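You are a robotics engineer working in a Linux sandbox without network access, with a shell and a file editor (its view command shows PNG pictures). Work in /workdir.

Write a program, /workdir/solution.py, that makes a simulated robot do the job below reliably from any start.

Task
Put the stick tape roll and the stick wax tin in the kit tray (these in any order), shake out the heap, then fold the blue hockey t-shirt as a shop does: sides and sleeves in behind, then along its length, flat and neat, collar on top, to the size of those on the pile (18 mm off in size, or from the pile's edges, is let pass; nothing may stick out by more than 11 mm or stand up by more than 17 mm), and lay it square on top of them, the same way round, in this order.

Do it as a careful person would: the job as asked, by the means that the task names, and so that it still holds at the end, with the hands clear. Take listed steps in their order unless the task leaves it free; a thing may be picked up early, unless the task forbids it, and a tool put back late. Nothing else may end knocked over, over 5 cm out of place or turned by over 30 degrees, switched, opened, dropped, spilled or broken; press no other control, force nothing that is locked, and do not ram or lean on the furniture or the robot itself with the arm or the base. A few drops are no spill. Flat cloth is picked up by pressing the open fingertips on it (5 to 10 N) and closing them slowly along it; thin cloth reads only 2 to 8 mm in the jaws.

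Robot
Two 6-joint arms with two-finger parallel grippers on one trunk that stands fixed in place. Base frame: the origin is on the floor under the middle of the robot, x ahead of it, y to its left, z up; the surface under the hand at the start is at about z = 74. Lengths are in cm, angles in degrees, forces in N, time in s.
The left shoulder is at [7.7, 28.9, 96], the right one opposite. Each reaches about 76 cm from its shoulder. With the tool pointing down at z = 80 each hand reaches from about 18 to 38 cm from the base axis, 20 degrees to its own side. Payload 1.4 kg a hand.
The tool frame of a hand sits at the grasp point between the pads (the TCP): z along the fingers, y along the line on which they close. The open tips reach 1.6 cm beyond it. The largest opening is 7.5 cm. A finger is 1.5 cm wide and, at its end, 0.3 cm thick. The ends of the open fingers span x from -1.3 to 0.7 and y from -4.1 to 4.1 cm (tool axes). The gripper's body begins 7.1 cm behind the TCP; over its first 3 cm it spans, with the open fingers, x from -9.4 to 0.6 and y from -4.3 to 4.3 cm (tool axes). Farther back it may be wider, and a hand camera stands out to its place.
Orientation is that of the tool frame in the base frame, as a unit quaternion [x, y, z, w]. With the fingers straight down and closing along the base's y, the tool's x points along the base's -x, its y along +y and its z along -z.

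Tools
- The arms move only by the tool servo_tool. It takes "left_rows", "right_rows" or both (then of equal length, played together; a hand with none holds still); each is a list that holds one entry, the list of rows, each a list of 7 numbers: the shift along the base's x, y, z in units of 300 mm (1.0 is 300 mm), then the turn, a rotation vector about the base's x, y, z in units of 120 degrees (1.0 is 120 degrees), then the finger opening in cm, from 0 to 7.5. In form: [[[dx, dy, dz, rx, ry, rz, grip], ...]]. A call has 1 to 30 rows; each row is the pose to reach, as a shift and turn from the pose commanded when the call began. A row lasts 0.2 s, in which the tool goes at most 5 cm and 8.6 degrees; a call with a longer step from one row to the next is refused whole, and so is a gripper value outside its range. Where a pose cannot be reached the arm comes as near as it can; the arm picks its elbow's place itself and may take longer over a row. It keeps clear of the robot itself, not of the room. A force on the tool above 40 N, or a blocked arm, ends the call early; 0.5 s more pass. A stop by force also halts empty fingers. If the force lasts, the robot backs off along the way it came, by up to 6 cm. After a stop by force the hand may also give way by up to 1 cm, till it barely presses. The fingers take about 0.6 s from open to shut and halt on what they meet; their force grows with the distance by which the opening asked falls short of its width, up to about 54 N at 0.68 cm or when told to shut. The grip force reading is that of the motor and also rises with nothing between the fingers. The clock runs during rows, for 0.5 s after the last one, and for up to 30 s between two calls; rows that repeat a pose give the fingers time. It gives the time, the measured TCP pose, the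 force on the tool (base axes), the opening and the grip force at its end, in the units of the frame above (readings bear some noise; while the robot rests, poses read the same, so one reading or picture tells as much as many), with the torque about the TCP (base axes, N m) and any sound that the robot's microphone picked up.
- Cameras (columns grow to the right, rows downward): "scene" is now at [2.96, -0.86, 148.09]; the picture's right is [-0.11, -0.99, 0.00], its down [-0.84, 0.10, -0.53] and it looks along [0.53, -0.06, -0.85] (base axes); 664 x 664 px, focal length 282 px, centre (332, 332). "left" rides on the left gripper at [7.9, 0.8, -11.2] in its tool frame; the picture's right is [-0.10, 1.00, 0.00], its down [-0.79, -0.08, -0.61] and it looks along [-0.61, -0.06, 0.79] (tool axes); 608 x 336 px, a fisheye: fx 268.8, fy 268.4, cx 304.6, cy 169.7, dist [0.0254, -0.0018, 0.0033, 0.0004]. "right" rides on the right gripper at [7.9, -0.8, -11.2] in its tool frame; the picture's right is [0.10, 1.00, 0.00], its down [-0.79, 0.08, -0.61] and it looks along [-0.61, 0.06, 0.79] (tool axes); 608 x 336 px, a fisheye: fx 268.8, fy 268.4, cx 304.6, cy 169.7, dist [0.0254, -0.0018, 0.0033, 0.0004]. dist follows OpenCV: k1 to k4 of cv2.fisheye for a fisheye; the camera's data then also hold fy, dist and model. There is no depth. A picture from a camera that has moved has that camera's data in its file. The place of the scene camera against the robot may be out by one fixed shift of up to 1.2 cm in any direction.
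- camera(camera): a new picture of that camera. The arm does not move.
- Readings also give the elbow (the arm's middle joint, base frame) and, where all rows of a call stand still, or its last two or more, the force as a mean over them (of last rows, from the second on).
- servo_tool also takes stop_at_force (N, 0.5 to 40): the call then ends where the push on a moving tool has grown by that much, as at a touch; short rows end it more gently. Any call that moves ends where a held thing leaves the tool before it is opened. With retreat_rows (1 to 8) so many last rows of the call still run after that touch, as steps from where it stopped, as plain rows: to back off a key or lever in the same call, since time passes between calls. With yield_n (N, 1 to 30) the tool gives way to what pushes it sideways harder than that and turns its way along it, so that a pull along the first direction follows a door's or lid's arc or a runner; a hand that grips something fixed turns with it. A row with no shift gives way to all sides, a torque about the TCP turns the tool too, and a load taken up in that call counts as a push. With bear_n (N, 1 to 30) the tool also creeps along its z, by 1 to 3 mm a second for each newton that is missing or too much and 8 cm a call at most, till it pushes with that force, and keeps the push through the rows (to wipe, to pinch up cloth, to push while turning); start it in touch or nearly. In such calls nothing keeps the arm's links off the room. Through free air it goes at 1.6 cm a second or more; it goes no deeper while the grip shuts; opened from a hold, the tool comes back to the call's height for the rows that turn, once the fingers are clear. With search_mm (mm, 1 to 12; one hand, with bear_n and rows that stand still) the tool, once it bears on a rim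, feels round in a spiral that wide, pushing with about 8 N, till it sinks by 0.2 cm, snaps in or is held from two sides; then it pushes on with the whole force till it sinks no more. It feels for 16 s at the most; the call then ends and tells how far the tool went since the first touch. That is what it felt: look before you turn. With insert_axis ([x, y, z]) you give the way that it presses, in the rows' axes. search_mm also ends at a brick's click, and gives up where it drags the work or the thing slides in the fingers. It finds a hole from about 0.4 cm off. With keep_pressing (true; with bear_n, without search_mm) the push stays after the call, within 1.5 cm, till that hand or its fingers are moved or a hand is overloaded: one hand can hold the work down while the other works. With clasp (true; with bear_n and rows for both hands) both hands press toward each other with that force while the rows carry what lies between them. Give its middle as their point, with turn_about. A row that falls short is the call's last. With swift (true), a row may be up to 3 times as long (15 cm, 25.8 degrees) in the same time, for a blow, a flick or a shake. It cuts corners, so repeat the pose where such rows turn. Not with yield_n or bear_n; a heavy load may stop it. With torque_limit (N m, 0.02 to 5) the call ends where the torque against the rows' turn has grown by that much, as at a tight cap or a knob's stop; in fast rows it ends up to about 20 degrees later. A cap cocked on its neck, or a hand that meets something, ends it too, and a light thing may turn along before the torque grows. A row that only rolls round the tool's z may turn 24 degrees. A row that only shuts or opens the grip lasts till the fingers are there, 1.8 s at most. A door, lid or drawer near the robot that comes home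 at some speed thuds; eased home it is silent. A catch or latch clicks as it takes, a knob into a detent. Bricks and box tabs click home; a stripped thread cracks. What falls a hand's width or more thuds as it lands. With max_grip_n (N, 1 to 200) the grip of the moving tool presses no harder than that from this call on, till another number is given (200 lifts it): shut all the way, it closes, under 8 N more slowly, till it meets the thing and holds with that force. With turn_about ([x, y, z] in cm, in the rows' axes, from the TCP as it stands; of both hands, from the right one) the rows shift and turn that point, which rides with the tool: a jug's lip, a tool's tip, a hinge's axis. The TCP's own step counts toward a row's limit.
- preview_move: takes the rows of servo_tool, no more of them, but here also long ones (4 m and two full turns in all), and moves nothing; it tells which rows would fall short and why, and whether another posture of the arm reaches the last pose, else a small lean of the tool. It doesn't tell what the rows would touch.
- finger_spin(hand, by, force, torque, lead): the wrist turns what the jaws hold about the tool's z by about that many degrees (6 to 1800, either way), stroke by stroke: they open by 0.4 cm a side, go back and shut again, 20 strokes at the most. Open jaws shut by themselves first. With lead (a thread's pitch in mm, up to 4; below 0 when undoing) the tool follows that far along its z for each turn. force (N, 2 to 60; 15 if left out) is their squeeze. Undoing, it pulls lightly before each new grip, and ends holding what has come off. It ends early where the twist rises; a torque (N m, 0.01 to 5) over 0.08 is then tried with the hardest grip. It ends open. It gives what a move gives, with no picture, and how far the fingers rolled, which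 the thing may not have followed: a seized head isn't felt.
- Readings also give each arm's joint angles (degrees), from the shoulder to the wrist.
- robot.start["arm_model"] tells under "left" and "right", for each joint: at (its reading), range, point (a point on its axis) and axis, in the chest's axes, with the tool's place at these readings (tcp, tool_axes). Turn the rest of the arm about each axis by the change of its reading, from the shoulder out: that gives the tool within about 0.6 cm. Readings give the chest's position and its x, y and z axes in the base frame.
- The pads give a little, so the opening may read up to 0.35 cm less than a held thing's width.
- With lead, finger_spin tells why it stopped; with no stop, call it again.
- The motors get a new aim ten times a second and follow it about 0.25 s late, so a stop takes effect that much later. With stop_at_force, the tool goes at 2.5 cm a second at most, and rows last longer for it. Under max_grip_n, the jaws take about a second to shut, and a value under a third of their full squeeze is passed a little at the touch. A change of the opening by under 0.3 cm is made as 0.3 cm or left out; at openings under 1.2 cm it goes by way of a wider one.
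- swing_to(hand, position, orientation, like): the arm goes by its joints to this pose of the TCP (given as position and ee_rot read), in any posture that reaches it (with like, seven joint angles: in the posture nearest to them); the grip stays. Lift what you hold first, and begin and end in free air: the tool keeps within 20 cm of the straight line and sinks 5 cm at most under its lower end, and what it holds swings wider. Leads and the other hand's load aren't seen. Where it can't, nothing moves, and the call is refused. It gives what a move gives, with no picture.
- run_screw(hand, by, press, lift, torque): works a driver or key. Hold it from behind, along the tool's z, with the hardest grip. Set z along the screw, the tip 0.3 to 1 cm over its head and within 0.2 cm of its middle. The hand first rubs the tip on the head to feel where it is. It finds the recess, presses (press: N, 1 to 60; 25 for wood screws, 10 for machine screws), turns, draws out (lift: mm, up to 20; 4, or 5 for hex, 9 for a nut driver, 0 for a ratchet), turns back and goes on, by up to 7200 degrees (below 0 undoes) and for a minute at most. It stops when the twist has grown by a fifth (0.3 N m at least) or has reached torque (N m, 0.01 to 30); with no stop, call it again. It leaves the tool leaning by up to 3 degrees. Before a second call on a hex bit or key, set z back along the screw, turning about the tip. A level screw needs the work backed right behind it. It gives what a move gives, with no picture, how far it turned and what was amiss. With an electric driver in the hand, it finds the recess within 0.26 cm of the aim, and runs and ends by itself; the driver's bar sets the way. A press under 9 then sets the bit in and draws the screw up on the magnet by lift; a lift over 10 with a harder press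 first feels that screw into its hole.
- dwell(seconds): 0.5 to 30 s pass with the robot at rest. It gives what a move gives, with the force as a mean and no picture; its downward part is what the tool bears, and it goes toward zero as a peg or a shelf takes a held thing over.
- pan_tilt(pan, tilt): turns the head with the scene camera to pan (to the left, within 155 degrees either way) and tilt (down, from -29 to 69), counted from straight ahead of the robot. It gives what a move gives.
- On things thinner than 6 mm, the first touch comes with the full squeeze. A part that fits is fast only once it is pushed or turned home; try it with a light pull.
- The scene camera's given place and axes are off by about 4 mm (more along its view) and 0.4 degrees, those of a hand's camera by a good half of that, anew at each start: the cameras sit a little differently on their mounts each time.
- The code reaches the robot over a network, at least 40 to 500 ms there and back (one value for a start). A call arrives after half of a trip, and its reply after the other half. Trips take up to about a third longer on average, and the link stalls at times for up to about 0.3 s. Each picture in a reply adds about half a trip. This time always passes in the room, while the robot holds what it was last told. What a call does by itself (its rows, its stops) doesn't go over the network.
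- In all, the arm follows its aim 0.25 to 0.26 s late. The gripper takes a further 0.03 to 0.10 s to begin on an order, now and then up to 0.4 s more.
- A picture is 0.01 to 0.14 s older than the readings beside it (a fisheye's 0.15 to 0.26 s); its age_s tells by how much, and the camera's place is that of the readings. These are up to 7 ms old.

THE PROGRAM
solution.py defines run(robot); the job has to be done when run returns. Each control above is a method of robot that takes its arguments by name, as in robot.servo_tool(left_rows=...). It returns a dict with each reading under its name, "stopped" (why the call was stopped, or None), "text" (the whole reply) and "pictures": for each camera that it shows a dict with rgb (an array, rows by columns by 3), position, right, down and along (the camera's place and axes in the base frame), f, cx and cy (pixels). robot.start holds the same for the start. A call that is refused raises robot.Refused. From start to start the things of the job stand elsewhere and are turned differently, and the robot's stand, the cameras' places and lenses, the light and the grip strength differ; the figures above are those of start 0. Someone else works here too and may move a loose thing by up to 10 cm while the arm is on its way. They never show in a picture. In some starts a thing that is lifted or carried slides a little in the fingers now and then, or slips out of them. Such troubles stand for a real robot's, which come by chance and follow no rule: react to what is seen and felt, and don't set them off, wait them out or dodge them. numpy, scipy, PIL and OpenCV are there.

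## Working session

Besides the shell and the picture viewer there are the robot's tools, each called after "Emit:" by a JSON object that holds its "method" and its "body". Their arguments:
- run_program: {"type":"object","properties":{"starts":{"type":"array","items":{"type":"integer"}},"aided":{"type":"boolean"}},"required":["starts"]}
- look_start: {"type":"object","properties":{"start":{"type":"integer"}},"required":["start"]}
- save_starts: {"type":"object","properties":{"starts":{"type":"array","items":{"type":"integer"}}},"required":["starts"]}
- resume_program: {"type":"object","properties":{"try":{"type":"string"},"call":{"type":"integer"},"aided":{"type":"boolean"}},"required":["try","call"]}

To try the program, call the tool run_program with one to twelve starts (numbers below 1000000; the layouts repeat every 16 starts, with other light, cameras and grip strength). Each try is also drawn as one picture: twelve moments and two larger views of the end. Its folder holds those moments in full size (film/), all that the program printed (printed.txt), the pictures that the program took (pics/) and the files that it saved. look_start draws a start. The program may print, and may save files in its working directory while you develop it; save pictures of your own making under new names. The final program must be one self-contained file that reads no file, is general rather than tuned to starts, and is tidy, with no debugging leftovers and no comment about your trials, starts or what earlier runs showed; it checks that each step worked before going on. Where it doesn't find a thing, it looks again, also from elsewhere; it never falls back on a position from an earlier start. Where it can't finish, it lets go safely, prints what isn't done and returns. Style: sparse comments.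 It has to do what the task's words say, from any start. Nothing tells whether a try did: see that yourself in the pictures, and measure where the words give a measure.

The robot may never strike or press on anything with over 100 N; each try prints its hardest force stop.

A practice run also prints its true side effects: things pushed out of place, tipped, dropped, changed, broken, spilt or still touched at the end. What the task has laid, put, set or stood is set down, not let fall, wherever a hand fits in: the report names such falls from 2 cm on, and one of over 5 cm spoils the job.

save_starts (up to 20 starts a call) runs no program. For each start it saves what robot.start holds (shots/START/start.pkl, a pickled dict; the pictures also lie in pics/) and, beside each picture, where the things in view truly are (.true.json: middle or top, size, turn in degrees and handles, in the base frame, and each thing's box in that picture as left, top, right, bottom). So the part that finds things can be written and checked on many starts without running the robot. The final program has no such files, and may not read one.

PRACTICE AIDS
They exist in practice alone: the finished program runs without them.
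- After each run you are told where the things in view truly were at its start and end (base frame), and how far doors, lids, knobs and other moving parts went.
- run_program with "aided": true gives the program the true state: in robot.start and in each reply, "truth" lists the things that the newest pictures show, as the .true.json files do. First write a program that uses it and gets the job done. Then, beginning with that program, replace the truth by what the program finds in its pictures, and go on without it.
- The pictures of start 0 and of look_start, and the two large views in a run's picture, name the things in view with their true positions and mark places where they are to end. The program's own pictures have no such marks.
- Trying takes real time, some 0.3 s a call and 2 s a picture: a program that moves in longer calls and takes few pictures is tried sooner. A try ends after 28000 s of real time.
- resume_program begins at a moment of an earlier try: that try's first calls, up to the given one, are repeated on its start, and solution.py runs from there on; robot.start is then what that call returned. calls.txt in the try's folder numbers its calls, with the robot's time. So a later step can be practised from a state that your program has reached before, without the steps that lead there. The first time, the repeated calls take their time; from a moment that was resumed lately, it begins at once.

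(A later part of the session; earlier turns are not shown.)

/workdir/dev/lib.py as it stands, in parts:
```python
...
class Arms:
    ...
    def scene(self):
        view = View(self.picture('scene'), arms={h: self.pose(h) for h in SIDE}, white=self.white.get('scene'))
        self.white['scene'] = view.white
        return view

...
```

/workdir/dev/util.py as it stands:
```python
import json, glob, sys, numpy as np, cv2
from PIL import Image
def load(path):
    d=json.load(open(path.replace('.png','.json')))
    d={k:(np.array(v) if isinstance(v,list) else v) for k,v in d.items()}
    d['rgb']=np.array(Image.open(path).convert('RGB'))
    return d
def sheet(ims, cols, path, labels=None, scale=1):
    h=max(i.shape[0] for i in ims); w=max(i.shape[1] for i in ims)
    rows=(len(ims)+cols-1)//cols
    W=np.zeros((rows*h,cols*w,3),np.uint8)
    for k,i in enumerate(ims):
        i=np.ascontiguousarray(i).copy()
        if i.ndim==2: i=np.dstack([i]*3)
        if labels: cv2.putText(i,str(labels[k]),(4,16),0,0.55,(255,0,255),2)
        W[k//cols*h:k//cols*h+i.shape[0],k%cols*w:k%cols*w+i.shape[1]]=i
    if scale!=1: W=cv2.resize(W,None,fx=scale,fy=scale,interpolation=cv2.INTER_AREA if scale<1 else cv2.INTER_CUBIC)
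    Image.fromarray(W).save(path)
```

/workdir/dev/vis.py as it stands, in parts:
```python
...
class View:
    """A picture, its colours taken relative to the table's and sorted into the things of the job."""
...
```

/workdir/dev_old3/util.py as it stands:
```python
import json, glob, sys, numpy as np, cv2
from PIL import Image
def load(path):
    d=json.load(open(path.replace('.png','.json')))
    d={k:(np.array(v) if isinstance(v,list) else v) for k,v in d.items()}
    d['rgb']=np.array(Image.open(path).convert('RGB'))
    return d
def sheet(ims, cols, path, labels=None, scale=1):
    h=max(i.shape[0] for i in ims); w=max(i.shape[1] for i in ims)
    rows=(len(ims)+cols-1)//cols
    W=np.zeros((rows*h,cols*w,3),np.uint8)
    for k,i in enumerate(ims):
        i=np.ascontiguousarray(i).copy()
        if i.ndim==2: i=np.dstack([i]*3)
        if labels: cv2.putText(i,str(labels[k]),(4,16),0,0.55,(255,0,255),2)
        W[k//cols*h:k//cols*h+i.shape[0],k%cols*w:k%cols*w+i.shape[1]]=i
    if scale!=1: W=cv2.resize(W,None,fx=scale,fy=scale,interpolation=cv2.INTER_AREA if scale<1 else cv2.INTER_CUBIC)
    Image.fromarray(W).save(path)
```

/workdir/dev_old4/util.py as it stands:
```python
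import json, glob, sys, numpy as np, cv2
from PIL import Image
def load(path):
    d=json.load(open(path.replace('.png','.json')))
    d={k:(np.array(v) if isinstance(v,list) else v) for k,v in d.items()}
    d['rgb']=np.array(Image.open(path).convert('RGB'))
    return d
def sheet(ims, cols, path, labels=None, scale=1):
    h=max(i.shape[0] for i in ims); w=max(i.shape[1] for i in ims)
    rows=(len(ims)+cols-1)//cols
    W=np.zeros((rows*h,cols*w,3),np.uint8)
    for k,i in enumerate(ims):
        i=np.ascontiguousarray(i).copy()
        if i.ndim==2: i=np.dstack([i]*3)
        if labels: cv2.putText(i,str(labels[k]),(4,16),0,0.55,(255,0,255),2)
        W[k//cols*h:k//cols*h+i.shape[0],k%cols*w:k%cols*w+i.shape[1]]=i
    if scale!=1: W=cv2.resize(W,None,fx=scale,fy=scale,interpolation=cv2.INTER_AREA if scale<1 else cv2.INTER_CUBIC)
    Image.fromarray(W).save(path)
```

View /workdir/v/a.png

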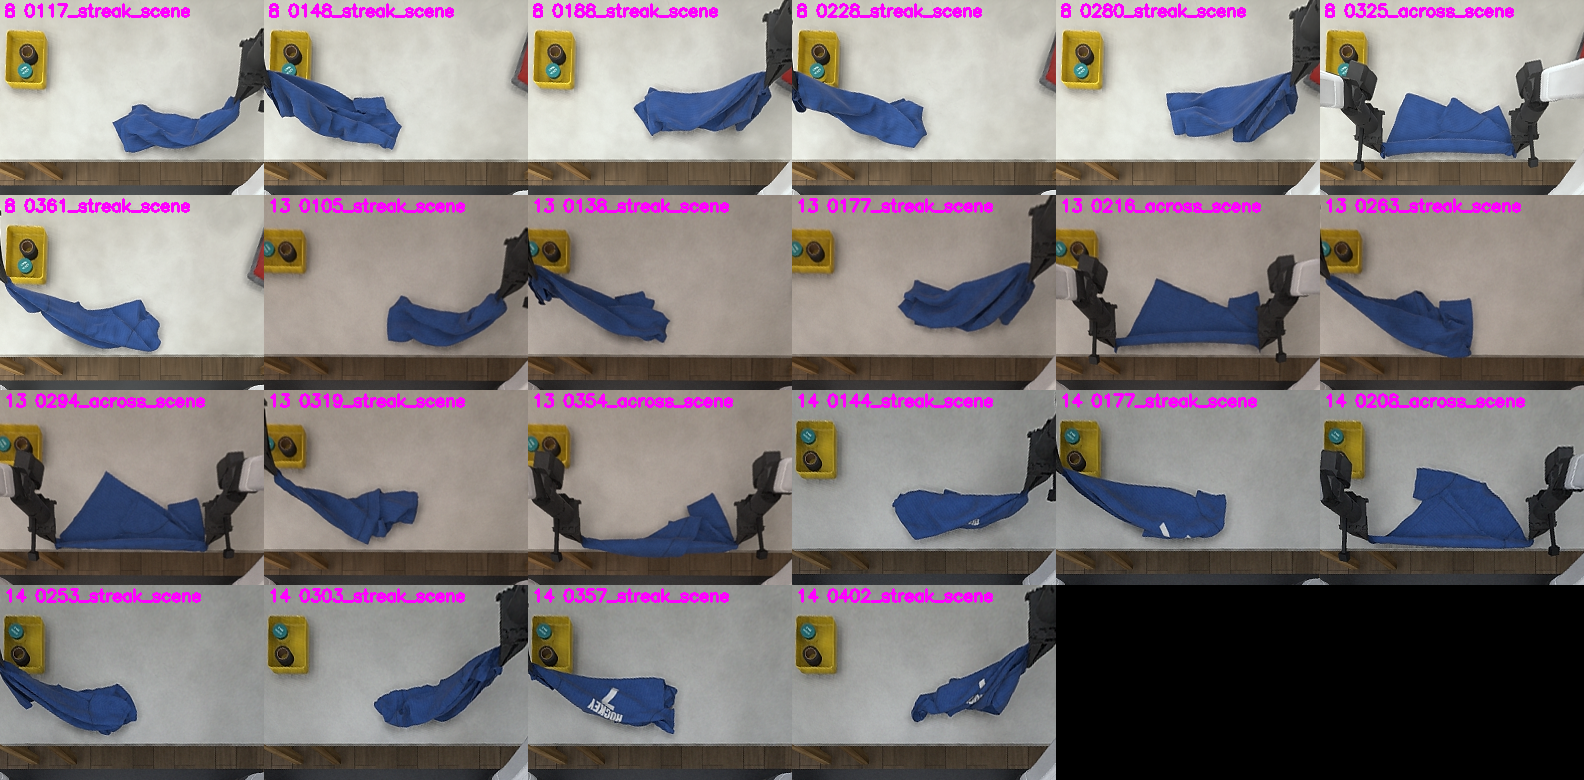

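```bash
cd /workdir; cat dev/lib.py
```

```text
"""Stows the tape roll and the wax tin, opens out and folds the t-shirt, and lays it on the pile."""
import math
import numpy as np
import cv2
from scipy.optimize import least_squares
from scipy.spatial.transform import Rotation as Rot

SIDE = {'left': 1, 'right': -1}
OTHER = {'left': 'right', 'right': 'left'}
TABLE = 74.0
TIP = 1.6
UP = np.array([0.0, 0.0, 1.0])


class Trouble(Exception):
    """A step did not go as planned; the caller looks again."""


# ---------------------------------------------------------------- geometry

def norm(v):
    return np.linalg.norm(v, axis=-1)


def unit(v):
    v = np.asarray(v, float)
    return v / max(norm(v), 1e-9)


def rot(axis, deg):
    return Rot.from_rotvec(unit(axis) * math.radians(deg)).as_matrix()


def heading(v):
    return math.degrees(math.atan2(v[1], v[0]))


def dirv(deg):
    return np.stack([np.cos(np.radians(deg)), np.sin(np.radians(deg))], -1)


def wrap(a, period=360.0):
    return (a + period / 2) % period - period / 2


def beyond(value, limit):
    return np.maximum(value - limit, 0)


def xyz(p, z):
    p = np.asarray(p, float)
    return np.concatenate([p[..., :2], np.broadcast_to(np.asarray(z, float), p.shape[:-1])[..., None]], -1)


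def through(points, step=4.0, n=None):
    """Evenly spaced points along a polyline, without its first."""
    points = np.array(points, float)
    s = np.r_[0, np.cumsum(norm(np.diff(points, axis=0)))]
    n = n or max(1, math.ceil(s[-1] / step))
    return np.stack([np.interp(np.arange(1, n + 1) / n * s[-1], s, c) for c in points.T], 1)


def climb(score, start, spread, levels=5):
    q, step = np.array(start, float), np.array(spread, float)
    best = score(q)
    for _ in range(levels):
        for _ in range(12):
            before = best
            for move in np.concatenate([np.diag(step), -np.diag(step)]):
                value = score(q + move)
                if value > best:
                    q, best = q + move, value
            if best == before:
                break
        step /= 2
    return q, best


class Frame:
    """Axes on the table: a runs along the heading yaw, b to the left of it."""

    def __init__(self, origin, yaw):
        self.o, self.yaw, self.u, self.v = np.array(origin, float)[:2], yaw, dirv(yaw), dirv(yaw + 90)

    def __call__(self, a, b, height=None):
        p = self.o + np.multiply.outer(a, self.u) + np.multiply.outer(b, self.v)
        return p if height is None else xyz(p, TABLE + height)

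    def local(self, p):
        d = np.asarray(p)[..., :2] - self.o
        return np.stack([d @ self.u, d @ self.v], -1)


# ---------------------------------------------------------------- the arms' build

LIMITS = np.array([[-110, 110], [-88, 118], [2, 162], [-88, 88], [2, 178], [-118, 118]], float)
CAMERA = np.array([7.9, 0.0, -11.2])
GIRTH = np.array([6.0, 5.8, 4.6, 4.3, 4.5, 7.3, 4.0, 2.5, 2.0, 2.0, 9.2])


def base_of(hand):
    return np.array([6.0, 30.0 * SIDE[hand]])


def radial(hand, p):
    return heading(np.asarray(p)[:2] - base_of(hand))


def stretch_to(hand, p):
    return norm(np.asarray(p)[..., :2] - base_of(hand))


def tool(yaw, pitch=0.0):
    """Fingers down, facing yaw and closing across it; pitch leans the tips forward."""
    return rot(UP, yaw) @ rot([0, 1, 0], -pitch) @ np.diag([-1.0, 1.0, -1.0])


def yaw_of(R):
    """The heading that the tool would face if it were stood upright."""
    upright = rot(np.cross(R[:, 2], -UP), math.degrees(math.acos(np.clip(-R[2, 2], -1, 1)))) @ R
    return heading(-upright[:2, 0])


def ik(hand, p, R):
    """Joint angles, and by how much the arm could stretch farther."""
    wrist = np.asarray(p, float) - 4.4 * R[:, 0] - 16.7 * R[:, 2]
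    turn = radial(hand, wrist)
    u, n = xyz(dirv(turn), 0), xyz(dirv(turn + 90), 0)
    side = float(np.clip(R[:, 2] @ n, -1, 1))
    d = unit(R[:, 2] - side * n)
    pitch = (math.degrees(math.atan2(d @ u, d[2])) + 60) % 360 - 60
    fore = wrist - 7.35 * d - xyz(base_of(hand), 96)
    r, h = fore @ u - 2.0, fore[2]
    bend = math.acos(np.clip((r * r + h * h - 26.4 ** 2 - 25.22 ** 2) / (2 * 26.4 * 25.22), -1, 1))
    shoulder = math.degrees(math.atan2(r, h) - math.atan2(25.22 * math.sin(bend), 26.4 + 25.22 * math.cos(bend)))
    elbow = math.degrees(bend) + 13.76
    x0 = np.cross(n, d)
    roll = math.degrees(math.atan2(np.cross(x0, R[:, 0]) @ R[:, 2], x0 @ R[:, 0]))
    q = np.array([turn, shoulder, elbow, pitch - shoulder - elbow, 90 + math.degrees(math.asin(side)), roll])
    return q, 51.62 - math.hypot(r, h)


def chain(hand, q):
    """Shoulder, elbow, the two wrist joints, the TCP and the tool's axes."""
    u, n = xyz(dirv(q[0]), 0), xyz(dirv(q[0] + 90), 0)
    upper, fore, d = (math.sin(a) * u + math.cos(a) * UP for a in np.radians([q[1], q[1] + q[2] - 13.76, q[1:4].sum()]))
    joints = np.cumsum([xyz(base_of(hand), 96) + 2 * u, 26.4 * upper, 25.22 * fore, 7.35 * d], 0)
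    z = math.sin(math.radians(q[4])) * d - math.cos(math.radians(q[4])) * n
    x = rot(z, q[5]) @ np.cross(n, d)
    return joints, joints[3] + 16.7 * z + 4.4 * x, np.stack([x, np.cross(z, x), z], 1)


def skeleton(hand, p, R):
    """Centres of the balls, of radius GIRTH, that stand for the arm."""
    q = ik(hand, p, R)[0]
    shoulder, elbow, wrist, roll = chain(hand, q)[0]
    bracket = wrist - 24.5 * rot(xyz(dirv(q[0] + 90), 0), q[1] + q[2]) @ UP
    gripper = p + np.array([[-4.4, 0, -10], [-2.2, 0, -4.5], [0, 0, 0], CAMERA]) @ R.T
    return np.array([shoulder, elbow, (bracket + wrist) / 2, (bracket + 3 * wrist) / 4, wrist, roll, *gripper, bracket])


def gap_between(left, right):
    a, b = skeleton('left', *left[:2]), skeleton('right', *right[:2])
    return float((norm(a[:, None] - b) - GIRTH[:, None] - GIRTH).min())


def margin(hand, p, R):
    """Room left to the joints' ends and to the trunk, in degrees (a centimetre counts as four)."""
    q, slack = ik(hand, p, R)
    wrist, camera = np.abs(p + np.array([[-4.4, 0, -16.7], CAMERA]) @ R.T)
    trunk = min(norm(np.maximum(point - box, 0)) - radius for point, box, radius in
                ((wrist, (16.5, 41, 99), 7.5), (camera, (9, 36, 100), 2.5), (camera, (16.5, 14, 86), 3.5)))
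    return min(4 * slack, 4 * trunk, float(np.minimum(q - LIMITS[:, 0], LIMITS[:, 1] - q).min()))


def tip_pose(hand, tip, R, need=4.0):
    """The tool with its fingertips at tip, leaned for reach or off the trunk by as little as it takes."""
    axis, best = xyz(dirv(radial(hand, tip) - 90), 0), (-1e9, None)
    for off_trunk in range(0, 41, 5) if tip[0] < 34 else (0,):
        for lean in range(0, 96, 2) if stretch_to(hand, tip) > 33 else sorted(range(-40, 70, 2), key=abs):
            R2 = rot([0, 1, 0], off_trunk) @ rot(axis, lean) @ R
            pose = (tip - TIP * R2[:, 2], R2)
            room = margin(hand, *pose)
            if room >= need:
                return pose
            best = max(best, (room, pose), key=lambda b: b[0])
    return best[1]


def facing_within(hand, p, yaw):
    return tool(radial(hand, p) + np.clip(wrap(yaw - radial(hand, p)), -105, 105))


def leaned(hand, p, R, need=3.0):
    return tip_pose(hand, p + TIP * R[:, 2], R, need)[1]


def turn_between(Ra, Rb):
    return Rot.from_matrix(Rb @ Ra.T).as_rotvec()


def blend(a, b, t):
    return (a[0] + (b[0] - a[0]) * t, Rot.from_rotvec(turn_between(a[1], b[1]) * t).as_matrix() @ a[1],
            a[2] + (b[2] - a[2]) * t)


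def steps_needed(a, b, step=4.8, turn=8.3):
    return max(1, math.ceil(norm(b[0] - a[0]) / step), math.ceil(np.degrees(norm(turn_between(a[1], b[1]))) / turn))


def giving_way(hand, p, R, angle):
    """The pose leaned about the fingertips, with the wrist toward the hand's own side."""
    return tip_pose(hand, p + TIP * R[:, 2], rot([1, 0, 0], -SIDE[hand] * angle) @ R, 1.0) if angle > 0 else (p, R)


def kept_apart(rows):
    """Leans both tools wherever the arms would meet."""
    def leaning(i, angle):
        return {h: (*giving_way(h, *rows[h][i][:2], angle), rows[h][i][2]) for h in SIDE}

    n = len(rows['left'])
    need = np.array([next((a for a in range(0, 36, 4) if gap_between(**leaning(i, a)) > 2.2), 36) for i in range(n)])
    need = (need - 5 * np.abs(np.arange(n)[:, None] - np.arange(n))).max(1)
    fixed = [leaning(i, need[i]) for i in range(n)]
    return {h: [f[h] for f in fixed] for h in SIDE}


# ---------------------------------------------------------------- moving

class Arms:
    """Keeps the commanded poses. A row is (TCP, tool axes, opening) in the base frame."""

    def __init__(self, robot):
        self.robot, self.last = robot, robot.start
        self.cmd = {h: self.pose(h) for h in SIDE}
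        self.grip = {h: min(7.5, round(self.width(h), 1)) for h in SIDE}
        self.unsure = {h: True for h in SIDE}
        self.offset = {h: np.zeros(2) for h in SIDE}
        self.floor = {h: 0.3 for h in SIDE}
        self.white = {}
        self.edge, self.end = BOX[0], BOX[3]
        self.tray = self.tray_home = self.pile = None

    def pose(self, hand):
        return np.array(self.last[hand + '_position'], float), Rot.from_quat(self.last[hand + '_ee_rot']).as_matrix()

    def pos(self, hand):
        return self.pose(hand)[0]

    def width(self, hand):
        return self.last[hand + '_width']

    def now(self, hand):
        return (*self.cmd[hand], self.grip[hand])

    def tip(self, hand):
        return self.cmd[hand][0] + TIP * self.cmd[hand][1][:, 2]

    def felt_tip(self, hand):
        p, R = self.pose(hand)
        return p + TIP * R[:, 2]

    def play(self, rows, **options):
        """Plays rows (hand -> list) and tells whether they ran to their end."""
        n = max(len(r) for r in rows.values())
        rows = {h: [self.now(h)] + r + r[-1:] * (n - len(r)) for h, r in rows.items()}
        k = 3 if options.get('swift') else 1
        fine = {h: [] for h in rows}
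        for i in range(n):
            m = max(steps_needed(r[i], r[i + 1], 4.8 * k, 8.3 * k) for r in rows.values())
            for h, r in rows.items():
                fine[h] += [blend(r[i], r[i + 1], (j + 1) / m) for j in range(m)]
        total = len(fine[h])
        for i in range(0, total, 30):
            args = {h + '_rows': [[[*((p - self.cmd[h][0]) / 30).tolist(),
                                    *(np.degrees(turn_between(self.cmd[h][1], R)) / 120).tolist(),
                                    float(np.clip(g, 0, 7.5))] for p, R, g in r[i:i + 30]]] for h, r in fine.items()}
            self.last = self.robot.servo_tool(**args, **options)
            cut = bool(self.last['stopped']) or any('out of reach' in key for key in self.last)
            if cut: log('   !', self.last['stopped'], [(k, self.last[k]) for k in self.last if 'out of reach' in k])  # DEV
            for h, r in fine.items():
                p, R, self.grip[h] = r[i:i + 30][-1]
                self.cmd[h] = (np.array(p, float), R)
                if cut:
                    self.cmd[h], self.unsure[h] = self.pose(h), True
                elif 'bear_n' in options:
                    self.cmd[h], self.unsure[h] = (self.pos(h), R), True
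                elif self.unsure[h] and i + 30 >= total and p[2] > TABLE + 6:
                    self.cmd[h], self.unsure[h] = self.pose(h), False
            if cut:
                return False
        return True

    def line(self, hand, p=None, R=None, grip=None, n=1, step=4.5, start=None):
        a = start or self.now(hand)
        b = (a[0] if p is None else np.asarray(p, float), a[1] if R is None else R, a[2] if grip is None else grip)
        n = max(n, steps_needed(a, b, step))
        return [(*blend(a, b, (i + 1) / n)[:2], b[2]) for i in range(n)]

    def move(self, hand, p=None, R=None, grip=None, n=1, **options):
        return self.play({hand: self.line(hand, p, R, grip, n)}, **options)

    def swing(self, hand, start, p, R, grip):
        """Rows that go round the arm's base, by way of its joint angles."""
        qa, qb = ik(hand, *start[:2])[0], ik(hand, p, R)[0]
        ea, eb = start[0] - chain(hand, qa)[1], p - chain(hand, qb)[1]
        way = []
        for t in np.arange(1, 60) / 60:
            _, at, axes = chain(hand, qa + (qb - qa) * t)
            at = at + ea * (1 - t) + eb * t
            way.append((xyz(at, max(at[2], min(start[0][2], p[2]))), axes, grip))
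        way.append((p, R, grip))
        rows = [start]
        for a, b in zip(way, way[1:]):
            if steps_needed(rows[-1], b) > 1:
                rows.append(a)
        return [(at, leaned(hand, at, axes, 1.0), grip) for at, axes, _ in rows[1:]] + way[-1:]

    def route(self, hand, p, R, grip=None, clear=TABLE + 11):
        """Up, across at a safe height, and down to the pose."""
        rows = [self.now(hand)]
        p0, R0, grip0 = rows[0]
        if p0[2] < clear - 1:
            rows += self.line(hand, xyz(p0, clear), leaned(hand, xyz(p0, clear), R0))
        over = xyz(p, max(p[2], clear))
        rows += self.swing(hand, rows[-1], over, leaned(hand, over, R) if p[2] < clear else R, grip0 if grip is None else grip)
        if p[2] < clear:
            rows += self.line(hand, p, R, start=rows[-1], step=3.5)
        return rows[1:]

    def together(self, ways):
        """Plays the hands' rows, holding one back for as long as it takes to keep the arms apart."""
        def delayed(rows):
            late = {h: [self.now(h)] * max(rows * SIDE[h], 0) + ways[h] for h in SIDE}
            n = max(map(len, late.values()))
            return {h: way + way[-1:] * (n - len(way)) for h, way in late.items()}

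        def worth(rows):
            return min(3.0, *map(gap_between, *delayed(rows).values())) - 0.01 * abs(rows)

        return self.play(delayed(max(range(-20, 21, 4), key=worth)) if len(ways) == 2 else ways)

    def travel(self, goals, clear=TABLE + 11):
        if not self.together({h: self.route(h, *goal, clear=clear) for h, goal in goals.items()}):
            raise Trouble('an arm did not get there')

    def aside(self, hand, angle=50):
        return xyz(base_of(hand) + 29 * dirv(angle * SIDE[hand]), 94), tool(angle * SIDE[hand])

    def park(self, *hands, angle=50):
        away = [h for h in hands or SIDE if norm(self.cmd[h][0] - self.aside(h, angle)[0]) > 3]
        if away:
            self.together({h: self.route(h, *self.aside(h, angle)) for h in away})

    def trace(self, hand, tips, R=None):
        """Rows that take the fingertips through tips while the tool turns evenly to R."""
        R0 = self.cmd[hand][1]
        R = tool(yaw_of(R0)) if R is None else R
        here, there = radial(hand, self.cmd[hand][0]), radial(hand, tips[-1])
        yaws = [here + wrap(yaw_of(R0) - here), there + wrap(yaw_of(R) - there)]
        leans = [turn_between(tool(yaw), axes) for yaw, axes in zip(yaws, (R0, R))]
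        rows = []
        for t, tip in zip(np.arange(1, len(tips) + 1) / len(tips), tips):
            lean = Rot.from_rotvec(leans[0] * (1 - t) + leans[1] * t).as_matrix()
            rows.append((*tip_pose(hand, np.asarray(tip, float), lean @ tool(yaws[0] * (1 - t) + yaws[1] * t)), self.grip[hand]))
        return rows

    def glide(self, paths, step=3.5, **options):
        """paths: hand -> (way points of the fingertips, tool axes at the end or None for upright)."""
        ways = {h: [self.tip(h), *points] for h, (points, _) in paths.items()}
        n = max(len(through(way, step)) for way in ways.values())
        rows = {h: self.trace(h, through(ways[h], n=n), R) for h, (_, R) in paths.items()}
        return self.play(kept_apart(rows) if len(rows) == 2 else rows, **options)

    def picture(self, camera):
        reply = self.robot.camera(camera=camera)
        self.truth, self.pic = reply.get('truth'), (camera, reply['pictures'][camera])  # DEV
        return reply['pictures'][camera]

    def scene(self):
        view = View(self.picture('scene'), arms={h: self.pose(h) for h in SIDE}, white=self.white.get('scene'))
        self.white['scene'] = view.white
        return view

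    def close_up(self, hand):
        view = View(self.picture(hand), fingers=(*self.pose(hand), self.width(hand)), white=self.white.get(hand))
        self.white[hand] = view.white
        return view
```

```bash
cd /workdir; sed -n '1,66p;114,354p' dev/vis.py
```

```text
# ---------------------------------------------------------------- seeing

RES = 0.25
BOX = (8.0, 100.0, -110.0, 60.0)
GRID = np.stack(np.broadcast_arrays(np.arange(BOX[1], BOX[0], -RES)[:, None], np.arange(BOX[3], BOX[2], -RES)[None, :]), -1)
RING = dirv(np.arange(0, 360, 15))
FINGER = ((1.7, (-1.4, 0.6), (-0.25, 0.5)), (-4.5, (-5.5, 0.7), (-0.3, 2.2)), (-7.1, (-7.0, 0.7), (-0.3, 2.2)))


def to_cell(p):
    p = np.asarray(p, float)
    return np.stack([(BOX[3] - p[..., 1]) / RES, (BOX[1] - p[..., 0]) / RES], -1)


def to_base(c):
    c = np.asarray(c, float)
    return np.stack([BOX[1] - c[..., 1] * RES, BOX[3] - c[..., 0] * RES], -1)


def sample(img, uv, border=0):
    uv = np.asarray(uv, np.float32)
    flat = uv.reshape(-1, uv.shape[-2], 2)
    out = cv2.remap(img.astype(np.float32), flat[..., 0].copy(), flat[..., 1].copy(), cv2.INTER_LINEAR, borderValue=border)
    return out.reshape(uv.shape[:-1] + img.shape[2:])


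def disc(r):
    return cv2.getStructuringElement(cv2.MORPH_ELLIPSE, (2 * r + 1, 2 * r + 1))


def grown(mask, r):
    return (cv2.dilate if r > 0 else cv2.erode)(mask.astype(np.uint8), disc(abs(r))) > 0


def closed(mask, r):
    return grown(grown(mask, r), -r)


def opened(mask, r):
    return grown(grown(mask, -r), r)


def blobs(mask):
    n, labels, stats, _ = cv2.connectedComponentsWithStats(mask.astype(np.uint8))
    return [labels == i for i in sorted(range(1, n), key=lambda i: -stats[i, 4])[:12]]


def contours(mask):
    return cv2.findContours(mask.astype(np.uint8), cv2.RETR_EXTERNAL, cv2.CHAIN_APPROX_NONE)[0]


def filled(mask):
    return cv2.drawContours(np.zeros(mask.shape, np.uint8), contours(mask), -1, 1, -1) > 0


def area(mask):
    return float(mask.sum()) * RES ** 2


def outside_by(mask):
    """Distance of each cell from the mask's outline in cm, below 0 within it."""
    far = [cv2.distanceTransform(m.astype(np.uint8), cv2.DIST_L2, 5) for m in (~mask, mask)]
    return (far[0] - far[1] + mask - 0.5) * RES

                out |= self.covered(np.concatenate([balls[i], balls[j]]))
        return out

    def behind_fingers(self, p, R, opening):
        body = [(x, y, z) for x, z in ((-9.4, -6.8), (0.8, -6.8), (0.8, -12.0)) for y in np.linspace(-5, 5, 7)]
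        out = self.covered(p + np.array(body) @ R.T)
        for s in (-1, 1):
            finger = [(x, s * (opening / 2 + t), z) for z, xs, ts in FINGER for x in xs for t in ts]
            out |= self.covered(p + np.array(finger) @ R.T)
        v, u = np.indices(out.shape)
        return out | (np.hypot(u - self.pic['cx'], v - self.pic['cy']) > 1.08 * self.pic['f'])

    def plan(self, name, z=TABLE):
        """A mask seen from above, for things at the height z."""
        return sample(self.masks[name], self.pixel(xyz(GRID, z))) > 0.5

    def cloth(self, height=0.6):
        parts = blobs(opened(self.plan('blue', TABLE + height), 1))
        if not parts or area(parts[0]) < 30:
            raise Trouble('the blue t-shirt is not in view')
        return filled(parts[0])

    def fit_solid(self, inside, shape, start, spread, outside=None):
        """Moves a convex solid, shape(parameters) -> corners, till its silhouette covers the inside pixels best."""
        gain = inside.astype(np.float32) - (self.masks['pale'] & ~inside if outside is None else outside)

        def silhouette(q):
            return cv2.convexHull(self.pixel(shape(q)).astype(np.float32))[:, 0]

        def score(q):
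            hull = silhouette(q)
            lo = np.clip(np.floor(hull.min(0)).astype(int) - 1, 0, gain.shape[::-1])
            hi = np.clip(np.ceil(hull.max(0)).astype(int) + 2, 0, gain.shape[::-1])
            if min(hi - lo) < 2:
                return -1e9
            m = np.zeros((hi - lo)[::-1] * 3, np.uint8)
            cv2.fillConvexPoly(m, np.round(((hull - lo) * 3 + 1) * 16).astype(np.int32), 255, shift=4)
            m = cv2.resize(m, None, fx=1 / 3, fy=1 / 3, interpolation=cv2.INTER_AREA)
            return float((m * gain[lo[1]:hi[1], lo[0]:hi[0]]).sum()) / 255

        q, best = climb(score, start, spread)
        return q, best / max(cv2.contourArea(silhouette(q)), 1.0)


ROUND = {'tape roll': ('dark', 5.7), 'wax tin': ('teal', 5.0)}
ROUND_TOP = TABLE + 2.5
TRAY = (18.0, 13.0)
PILE = (23.4, 20.4)
PILE_TOP = 4.1


def box_corners(F, size, heights):
    return np.array([F(a * size[0] / 2, b * size[1] / 2, h) for a in (-1, 1) for b in (-1, 1) for h in heights])


def distance_to_box(F, size, p):
    d = np.abs(F.local(p)) - np.array(size) / 2
    return norm(np.maximum(d, 0)) + np.minimum(d.max(-1), 0)


def find_round(view, name, where):
    colour, size = ROUND[name]
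    heights = (ROUND_TOP - 0.8 if colour == 'teal' else TABLE, ROUND_TOP)
    mask = view.plan(colour, ROUND_TOP - 0.6) & where

    def solid(q, extra=0.0):
        return np.concatenate([xyz(q + RING * (size / 2 + extra), z) for z in heights])

    found = []
    for m in blobs(opened(filled(closed(mask, 4)), 2)):
        if 0.3 < area(m) / (math.pi * size ** 2 / 4) < 4:
            inside = filled(closed(view.masks[colour] & view.covered(solid(GRID[m].mean(0), 3.0)), 3))
            q, cover = view.fit_solid(inside, solid, GRID[m].mean(0), (0.5, 0.5))
            around = inside[view.covered(solid(q, 2.0)) & ~view.covered(solid(q, 0.8))]
            found.append((cover - around.sum() / max(len(around), 1), tuple(q)))
    return np.array(max(found)[1]) if found and max(found)[0] > 0.45 else None


def find_tray(view, where, near=None):
    mask = view.plan('yellow', TABLE + 2) & where
    if near is not None:
        mask &= norm(GRID - near.o) < 24
    parts = [m for m in blobs(mask) if area(m) > 4]
    if sum(map(area, parts)) < 50:
        return None
    c = np.concatenate([GRID[m] for m in parts if norm(GRID[m].mean(0) - GRID[parts[0]].mean(0)) < 16]).mean(0)
    starts = [(*c, a) for a in range(0, 180, 30)] if near is None else [(*near.o, near.yaw), (*c, near.yaw)]
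    fits = [view.fit_solid(view.masks['yellow'], lambda q: box_corners(Frame(q, q[2]), TRAY, (0, 3.5)), s, (1.5, 1.5, 8))
            for s in starts]
    q = max(fits, key=lambda f: f[1])[0]
    return Frame(q, q[2])


def find_pile(view):
    """The middle of the top t-shirt, heading toward its collar: the print is widest at that end."""
    parts = blobs(opened(view.plan('red', TABLE + PILE_TOP), 2))
    if not parts or area(filled(parts[0])) < 300:
        return None
    top = filled(parts[0])
    corners = cv2.boxPoints(cv2.minAreaRect(GRID[top].astype(np.float32)))
    axes = [Frame(GRID[top].mean(0), heading(corners[1] - corners[0]) + k) for k in (0, 90, 180, 270)]
    motif = GRID[grown(top, -6) & ~view.plan('red', TABLE + PILE_TOP)]
    if len(motif) < 50:
        return None

    def widening(F):
        a, b = F.local(motif).T
        return np.corrcoef(a, np.abs(b - b.mean()))[0, 1] + a.mean() / 5

    F = max(axes, key=widening)
    inside = filled(view.masks['red'] & view.covered(box_corners(F, (30, 30), (0, PILE_TOP))))
    q, _ = view.fit_solid(inside, lambda q: box_corners(Frame(q, q[2]), PILE, (PILE_TOP - 1.5, PILE_TOP - 0.4)),
                          (*F.o, F.yaw), (0.6, 0.6, 3))
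    return Frame(q, wrap(q[2]))


def find_table(view):
    """x just within the table's front edge, and y of its left end."""
    top, x, y = view.plan('pale') | view.plan('blue'), GRID[:, 0, 0], GRID[0, :, 1]
    edge = x[np.argmax((top[:, np.abs(y + 7) < 20].mean(1) < 0.3) & (x < 40))] + 1.0
    return float(edge), float(y[np.argmax(top[(x > edge + 2) & (x < 80)].mean(0) > 0.4)])


HALF_SHIRT = np.array([(0, 18.25), (29.3, 18.2), (28, 21.8), (38.6, 27.4), (45.2, 14.8), (49.7, 5.7)])
SHIRT = np.concatenate([HALF_SHIRT, [(48.4, 0)], HALF_SHIRT[::-1] * [1, -1]])
MIDDLE = 24.8


def drawn(polygon):
    cells = np.round(to_cell(polygon) * 16).astype(np.int32)
    return cv2.fillPoly(np.zeros(GRID.shape[:2], np.uint8), [cells], 1, shift=4) > 0


def outline_fit(mask, rim, starts, seen=True, stay=0.0):
    """Lays the points rim, given in a frame, on the mask's outline. Returns that frame and their mean distance."""
    field, middle = np.where(seen, outside_by(mask), 0.4), rim.mean(0)
    starts = [np.array([*F(*middle), F.yaw]) for F in starts]

    def misfit(q):
        return np.abs(sample(field, to_cell(Frame(q, q[2])(*(rim - middle).T)), 9)).mean()

    first = min(starts, key=misfit)
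    q, _ = climb(lambda q: -misfit(q) - stay * norm((q - first) * [1, 1, 0.2]) ** 2, first, (1, 1, 4))
    return Frame(Frame(q, q[2])(*-middle), q[2]), float(misfit(q))


def fit_shirt(mask, folded=0, near=None, seen=True):
    """The frame at the middle of the hem, heading toward the collar, and the misfit.

    folded names the side that is turned in: 1 for the left, -1 for the right."""
    rim, centre = through([*SHIRT, SHIRT[0]], 1.0), GRID[mask].mean(0)
    yaws = range(-180, 180, 10) if near is None else near + np.arange(-20, 21, 5)
    return outline_fit(mask, rim[folded * rim[:, 1] < 7], [Frame(Frame(centre, a)(-MIDDLE, 4 * folded), a) for a in yaws], seen)


def fit_part(mask, F, near):
    """The t-shirt's frame as the stretch of its outline round the point near has it."""
    rim = through([*SHIRT, SHIRT[0]], 0.7)
    return outline_fit(mask, rim[norm(rim - near) < 10], [F], stay=0.01)[0]


def corners_of(mask):
    """Where the outline juts out, the sharpest first."""
    rim = max(contours(mask), key=len)[:, 0]
    share = cv2.GaussianBlur(mask.astype(np.float32), (0, 0), 1.8 / RES)[rim[:, 1], rim[:, 0]]
    rim, found = to_base(rim), []
    for i in np.argsort(share):
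        if share[i] < 0.44 and share[i] <= share[norm(rim - rim[i]) < 2].min() and all(norm(rim[i] - p) > 3 for p in found):
            found.append(rim[i])
    return found


def inward_at(mask, p):
    return unit(GRID[mask & (norm(GRID - p) < 5)].mean(0) - p)


def print_area(view, mask, height=0.6):
    return area(grown(mask, -3) & ~view.plan('blue', TABLE + height) & view.plan('seen', TABLE + height))


def oblong(points, yaw):
    """The frame at the middle of the near end, the length, and the two sides' offsets at nine stations."""
    for _ in range(3):
        F = Frame(points.mean(0), yaw)
        a, b = F.local(points).T
        lo, hi = np.percentile(a, [1, 99])
        stations = lo + (hi - lo) * np.linspace(0.1, 0.9, 9)
        sides = np.array([np.percentile(b[np.argsort(np.abs(a - t))[:300]], [0, 100]) for t in stations])
        slope, mid = np.polyfit(stations, sides.mean(1), 1)
        yaw += math.degrees(math.atan(slope))
    lanes = mid + np.linspace(-0.4, 0.4, 9) * np.median(np.diff(sides))
    lo, hi = np.median([np.percentile(a[np.argsort(np.abs(b - t))[:400]], [0, 100]) for t in lanes], 0)
    return Frame(F(lo, mid), yaw), hi - lo, sides - mid


def cloth_ends(view, starts, way, height, far):
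    """How far the cloth goes from each start along the direction way; nan where its outline is not in view."""
    out = np.arange(-4, far, 0.1)
    uv = view.pixel(xyz(starts[:, None] + out[:, None] * way, TABLE + height))
    blue, seen = (sample(view.masks[name], uv) > 0.5 for name in ('blue', 'seen'))
    ends = len(out) - np.argmax(blue[:, ::-1], 1)
    return np.array([out[i] if 5 < i < len(out) - 6 and row[i - 3:i + 6].all() else np.nan for i, row in zip(ends, seen)])


def middling(values, least=2):
    values = values[~np.isnan(values)]
    return float(np.median(values)) if len(values) >= least else None


def fit_packet(view, guess, size, ground):
    """The middle of the folded t-shirt, which lies over the heights ground(points)."""
    rim = through(np.array([(1, 1), (1, -1), (-1, -1), (-1, 1), (1, 1)]) * np.array(size) / 2, 3.0)

    def solid(q):
        points = Frame(q, q[2])(*rim.T)
        return np.concatenate([xyz(points, TABLE + ground(points) + h) for h in (0.7, 2.4)])

    inside = filled(view.masks['blue'])
    q, cover = max((view.fit_solid(inside, solid, (*guess.o, guess.yaw + d), (1.5, 1.5, 5), ~inside & view.masks['seen'])
                    for d in (-12, 0, 12)), key=lambda f: f[1])
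    return Frame(q, q[2]), cover


def shift_of_outline(view, mask, at, guess, height):
    """How far the hand's camera sees the cloth's outline near at from where the mask has it, and the misfit."""
    blue = view.plan('blue', TABLE + height)
    rim = GRID[blue & ~grown(blue, -1) & grown(view.plan('seen', TABLE + height), -2) & grown(opened(~blue, 3), 2)]
    rim = rim[norm(rim - at - guess) < 13]
    if len(rim) < 20:
        return guess, 9.0
    field, weight = outside_by(mask), np.exp(-norm(rim - at - guess) ** 2 / 60)

    def misfit(q):
        moved = Frame(at, q[2])(*((rim - at - q[:2]) * (1 + q[3])).T)
        return float(np.minimum(np.abs(sample(field, to_cell(moved), 9) + RES / 2), 1.5) @ weight / weight.sum())

    def score(q):
        return -misfit(q) - 0.01 * norm(q[:2] - guess) ** 2 - 0.003 * q[2] ** 2 - 10 * q[3] ** 2

    q, _ = max((climb(score, (*(guess + d), 0, 0), (0.5, 0.5, 2, 0.03), 4) for d in (0, *RING[::4] * 1.6)), key=lambda f: f[1])
    return q[:2], misfit(q)
```

```bash
cd /workdir; grep -E "^tow|TOW|TRIM|closed|back " runs/023_start1/log.txt | tail -11 | cut -c1-160;  grep -E "^tow|TOW|TRIM|closed|back " runs/023_start15/log.txt | tail -13| cut -c1-160; RES=0.2 BOX="(15,85,-100,-20)" RAW="(400,130,664,400)" python3 dev/show.py 4 $(for s in 1 15 4; do ls runs/023_start$s/tags/*{tow,end}_scene.png | sort | tail -4; done)
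```

```text
closed   t=273.4 real=2027 right tip [ 56.6 -10.5  74.2] cmd [ 56.6 -10.5  74.2] F [-2.3, -0.6, 7.0] w 0.27 gf 58.9 
back 0 [0, 7, 15, 35, 68, 115, 175, 251, 344, 452]
closed   t=338.5 real=2805 right tip [45.3  3.1 75.1] cmd [45.2  3.  75.7] F [-2.0, -2.3, 1.4] w 0.78 gf 14.0 
tow      t=345.2 real=2946 right tip [ 56.3 -53.4  80. ] cmd [ 56.3 -53.4  80. ] F [0.2, -0.1, -0.7] w 0.73 gf 11.5 
TOW 32 guess [23.  22.4] 33.75 seen [22.5 21.4] 29.56 cover 0.82
tow      t=347.9 real=3017 right tip [ 50.4 -68.6  82.2] cmd [ 50.6 -68.8  81.9] F [2.3, -2.5, 0.0] w 0.73 gf 11.5 
TOW 15 guess [13.2  8.7] 12.71 seen [13.7  8. ] 3.96 cover 0.74
tow      t=350.6 real=3091 right tip [ 45.2 -75.7  81.7] cmd [ 44.9 -75.8  81. ] F [-2.2, 2.5, -0.3] w 0.73 gf 11.3 
TOW 7 guess [6.3 3.3] -2.88 seen [6.3 3.3] -2.88 cover 0.48
tow      t=352.8 real=3136 right tip [ 41.6 -81.1  80.2] cmd [ 41.5 -82.   80.5] F [2.6, -2.4, -0.1] w 0.73 gf 11.4 
TOW 0 guess [ 0.4 -0.6] -3.5 seen [ 0.4 -0.6] -3.5 cover 0.56
closed   t=257.2 real=2077 right tip [60.6 -9.8 75.4] cmd [60.6 -9.8 75.4] F [1.5, 2.3, 9.8] w 0.3 gf 46.7 
back 0 [0, 7, 9, 20, 42, 76, 121, 179, 250, 334]
closed   t=319.0 real=2836 right tip [39.8 10.4 76.2] cmd [39.6 10.3 76.6] F [-1.7, -1.4, 0.2] w 0.76 gf 12.2 
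tow      t=327.4 real=3028 right tip [ 52.4 -62.2  79.6] cmd [ 52.4 -62.2  79.6] F [3.8, -2.9, -0.4] w 0.71 gf 10.8 
TOW 32 guess [21.  25.1] 43.74 seen [19.6 28.4] 50.17 cover 0.72
tow      t=330.7 real=3092 right tip [ 43.  -82.2  82.2] cmd [ 42.7 -82.2  82.4] F [2.2, -4.7, -0.7] w 0.74 gf 11.2 
TOW 15 guess [12.5  9.2] 19.14 seen [12.4  8.4] 14.01 cover 0.7
tow      t=333.1 real=3142 right tip [ 36.6 -87.3  81.5] cmd [ 35.8 -87.4  81.6] F [2.8, -2.2, 3.1] w 0.76 gf 12.9 
TOW 7 guess [6.4 3.4] 3.54 seen [6.7 3.9] 0.41 cover 0.64
tow      t=335.2 real=3189 right tip [ 31.  -92.8  81.8] cmd [ 30.1 -92.5  81. ] F [-0.9, 4.4, 1.6] w 0.76 gf 12.3 
TOW 0 guess [ 0.5 -0.6] -3.5 seen [ 1.8 -1.5] -4.75 cover 0.72
TRIM [-0.7 -0.3] seen [ 1.6 -1.5] -6.5 cover 0.71
TRIM [-0.3 -0.5] seen [ 1.3 -2.3] -6.5 cover 0.72
```

View /workdir/v/a.png

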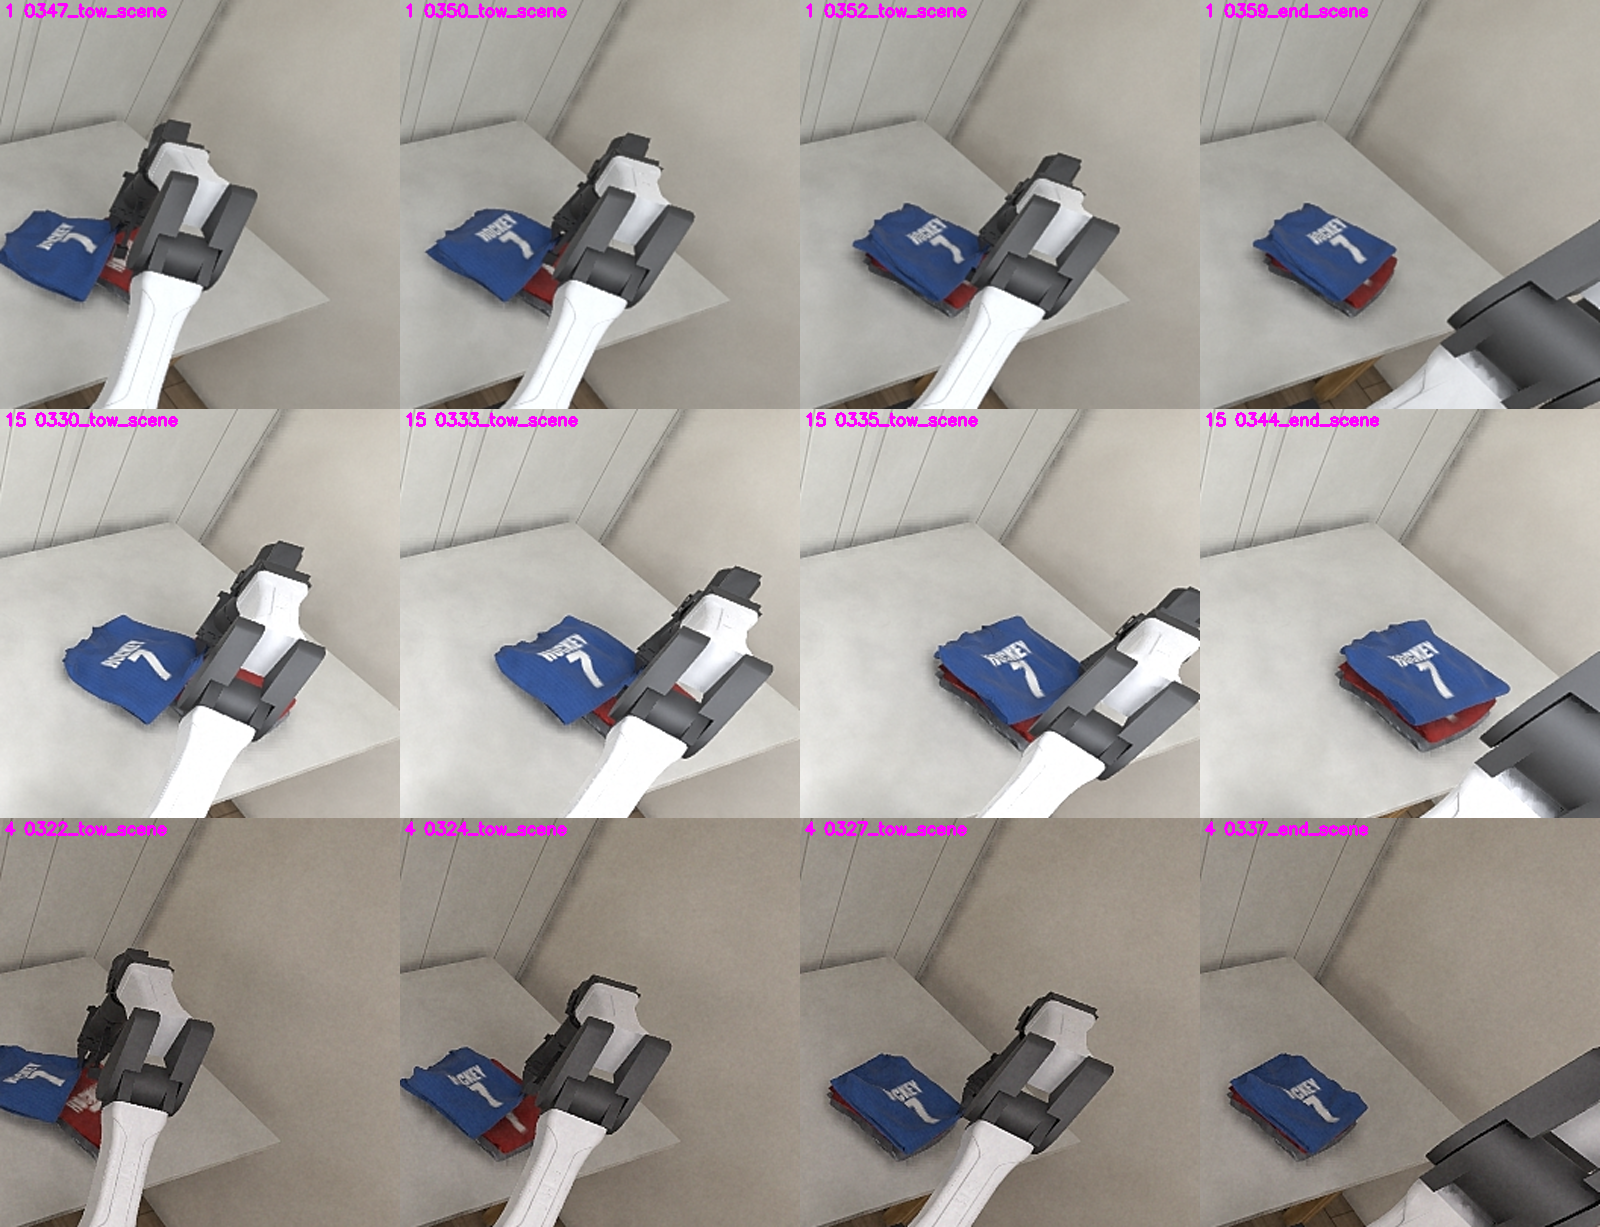

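```bash
cd /workdir; ls runs/023_start1 shots/1 shots/1/pics 2>/dev/null | head -40; python3 - <<'E'
import json,glob
for s in (1,3,4,12,15):
    for f in glob.glob(f'/workdir/shots/{s}/pics/*scene.true.json'):
        d=json.load(open(f))
        d=d if isinstance(d,list) else d.get('things',d)
        for t in d:
            if 'shirt' in t['name'] and 'blue' not in t['name']: print(s,t)
E
cat > /tmp/f5.py <<'E'
import sys
exec(open('/workdir/dev/all.py').read())
from util import *
ims=[];labs=[]
for s in (1,15,4,12):
    d=f'/workdir/runs/023_start{s}'
    f=sorted(glob.glob(d+'/tags/*end_scene.png'))[-1]
    p=load(f); v=View(p)
    im=p['rgb'].copy(); m=v.masks['blue']; ys,xs=np.nonzero(m); cx,cy=int(np.median(xs)),int(np.median(ys))
    im2=im.copy(); im2[m]=(0,255,255)
    for i in (im,im2): ims.append(cv2.resize(i[cy-70:cy+70,cx-70:cx+70],(380,380),interpolation=cv2.INTER_CUBIC)); labs.append(str(s))
    f=sorted(glob.glob(d+'/tags/*hold_right.png'))[-1]
    ims.append(load(f)['rgb']); labs.append('hold')
sheet(ims,3,'/workdir/v/a.png',labs)
E
python3 /tmp/f5.py
```

```text
runs/023_start1:
calls.txt
film
film.png
log.txt
mark_112.pkl
mark_145.pkl
mark_152.pkl
mark_180.pkl
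mark_60.pkl
mark_82.pkl
pics
printed.txt
solution.py
tags

shots/1:
pics
start.pkl

shots/1/pics:
000_left.json
000_left.png
000_left.true.json
000_right.json
000_right.png
000_right.true.json
000_scene.json
000_scene.png
000_scene.true.json
```

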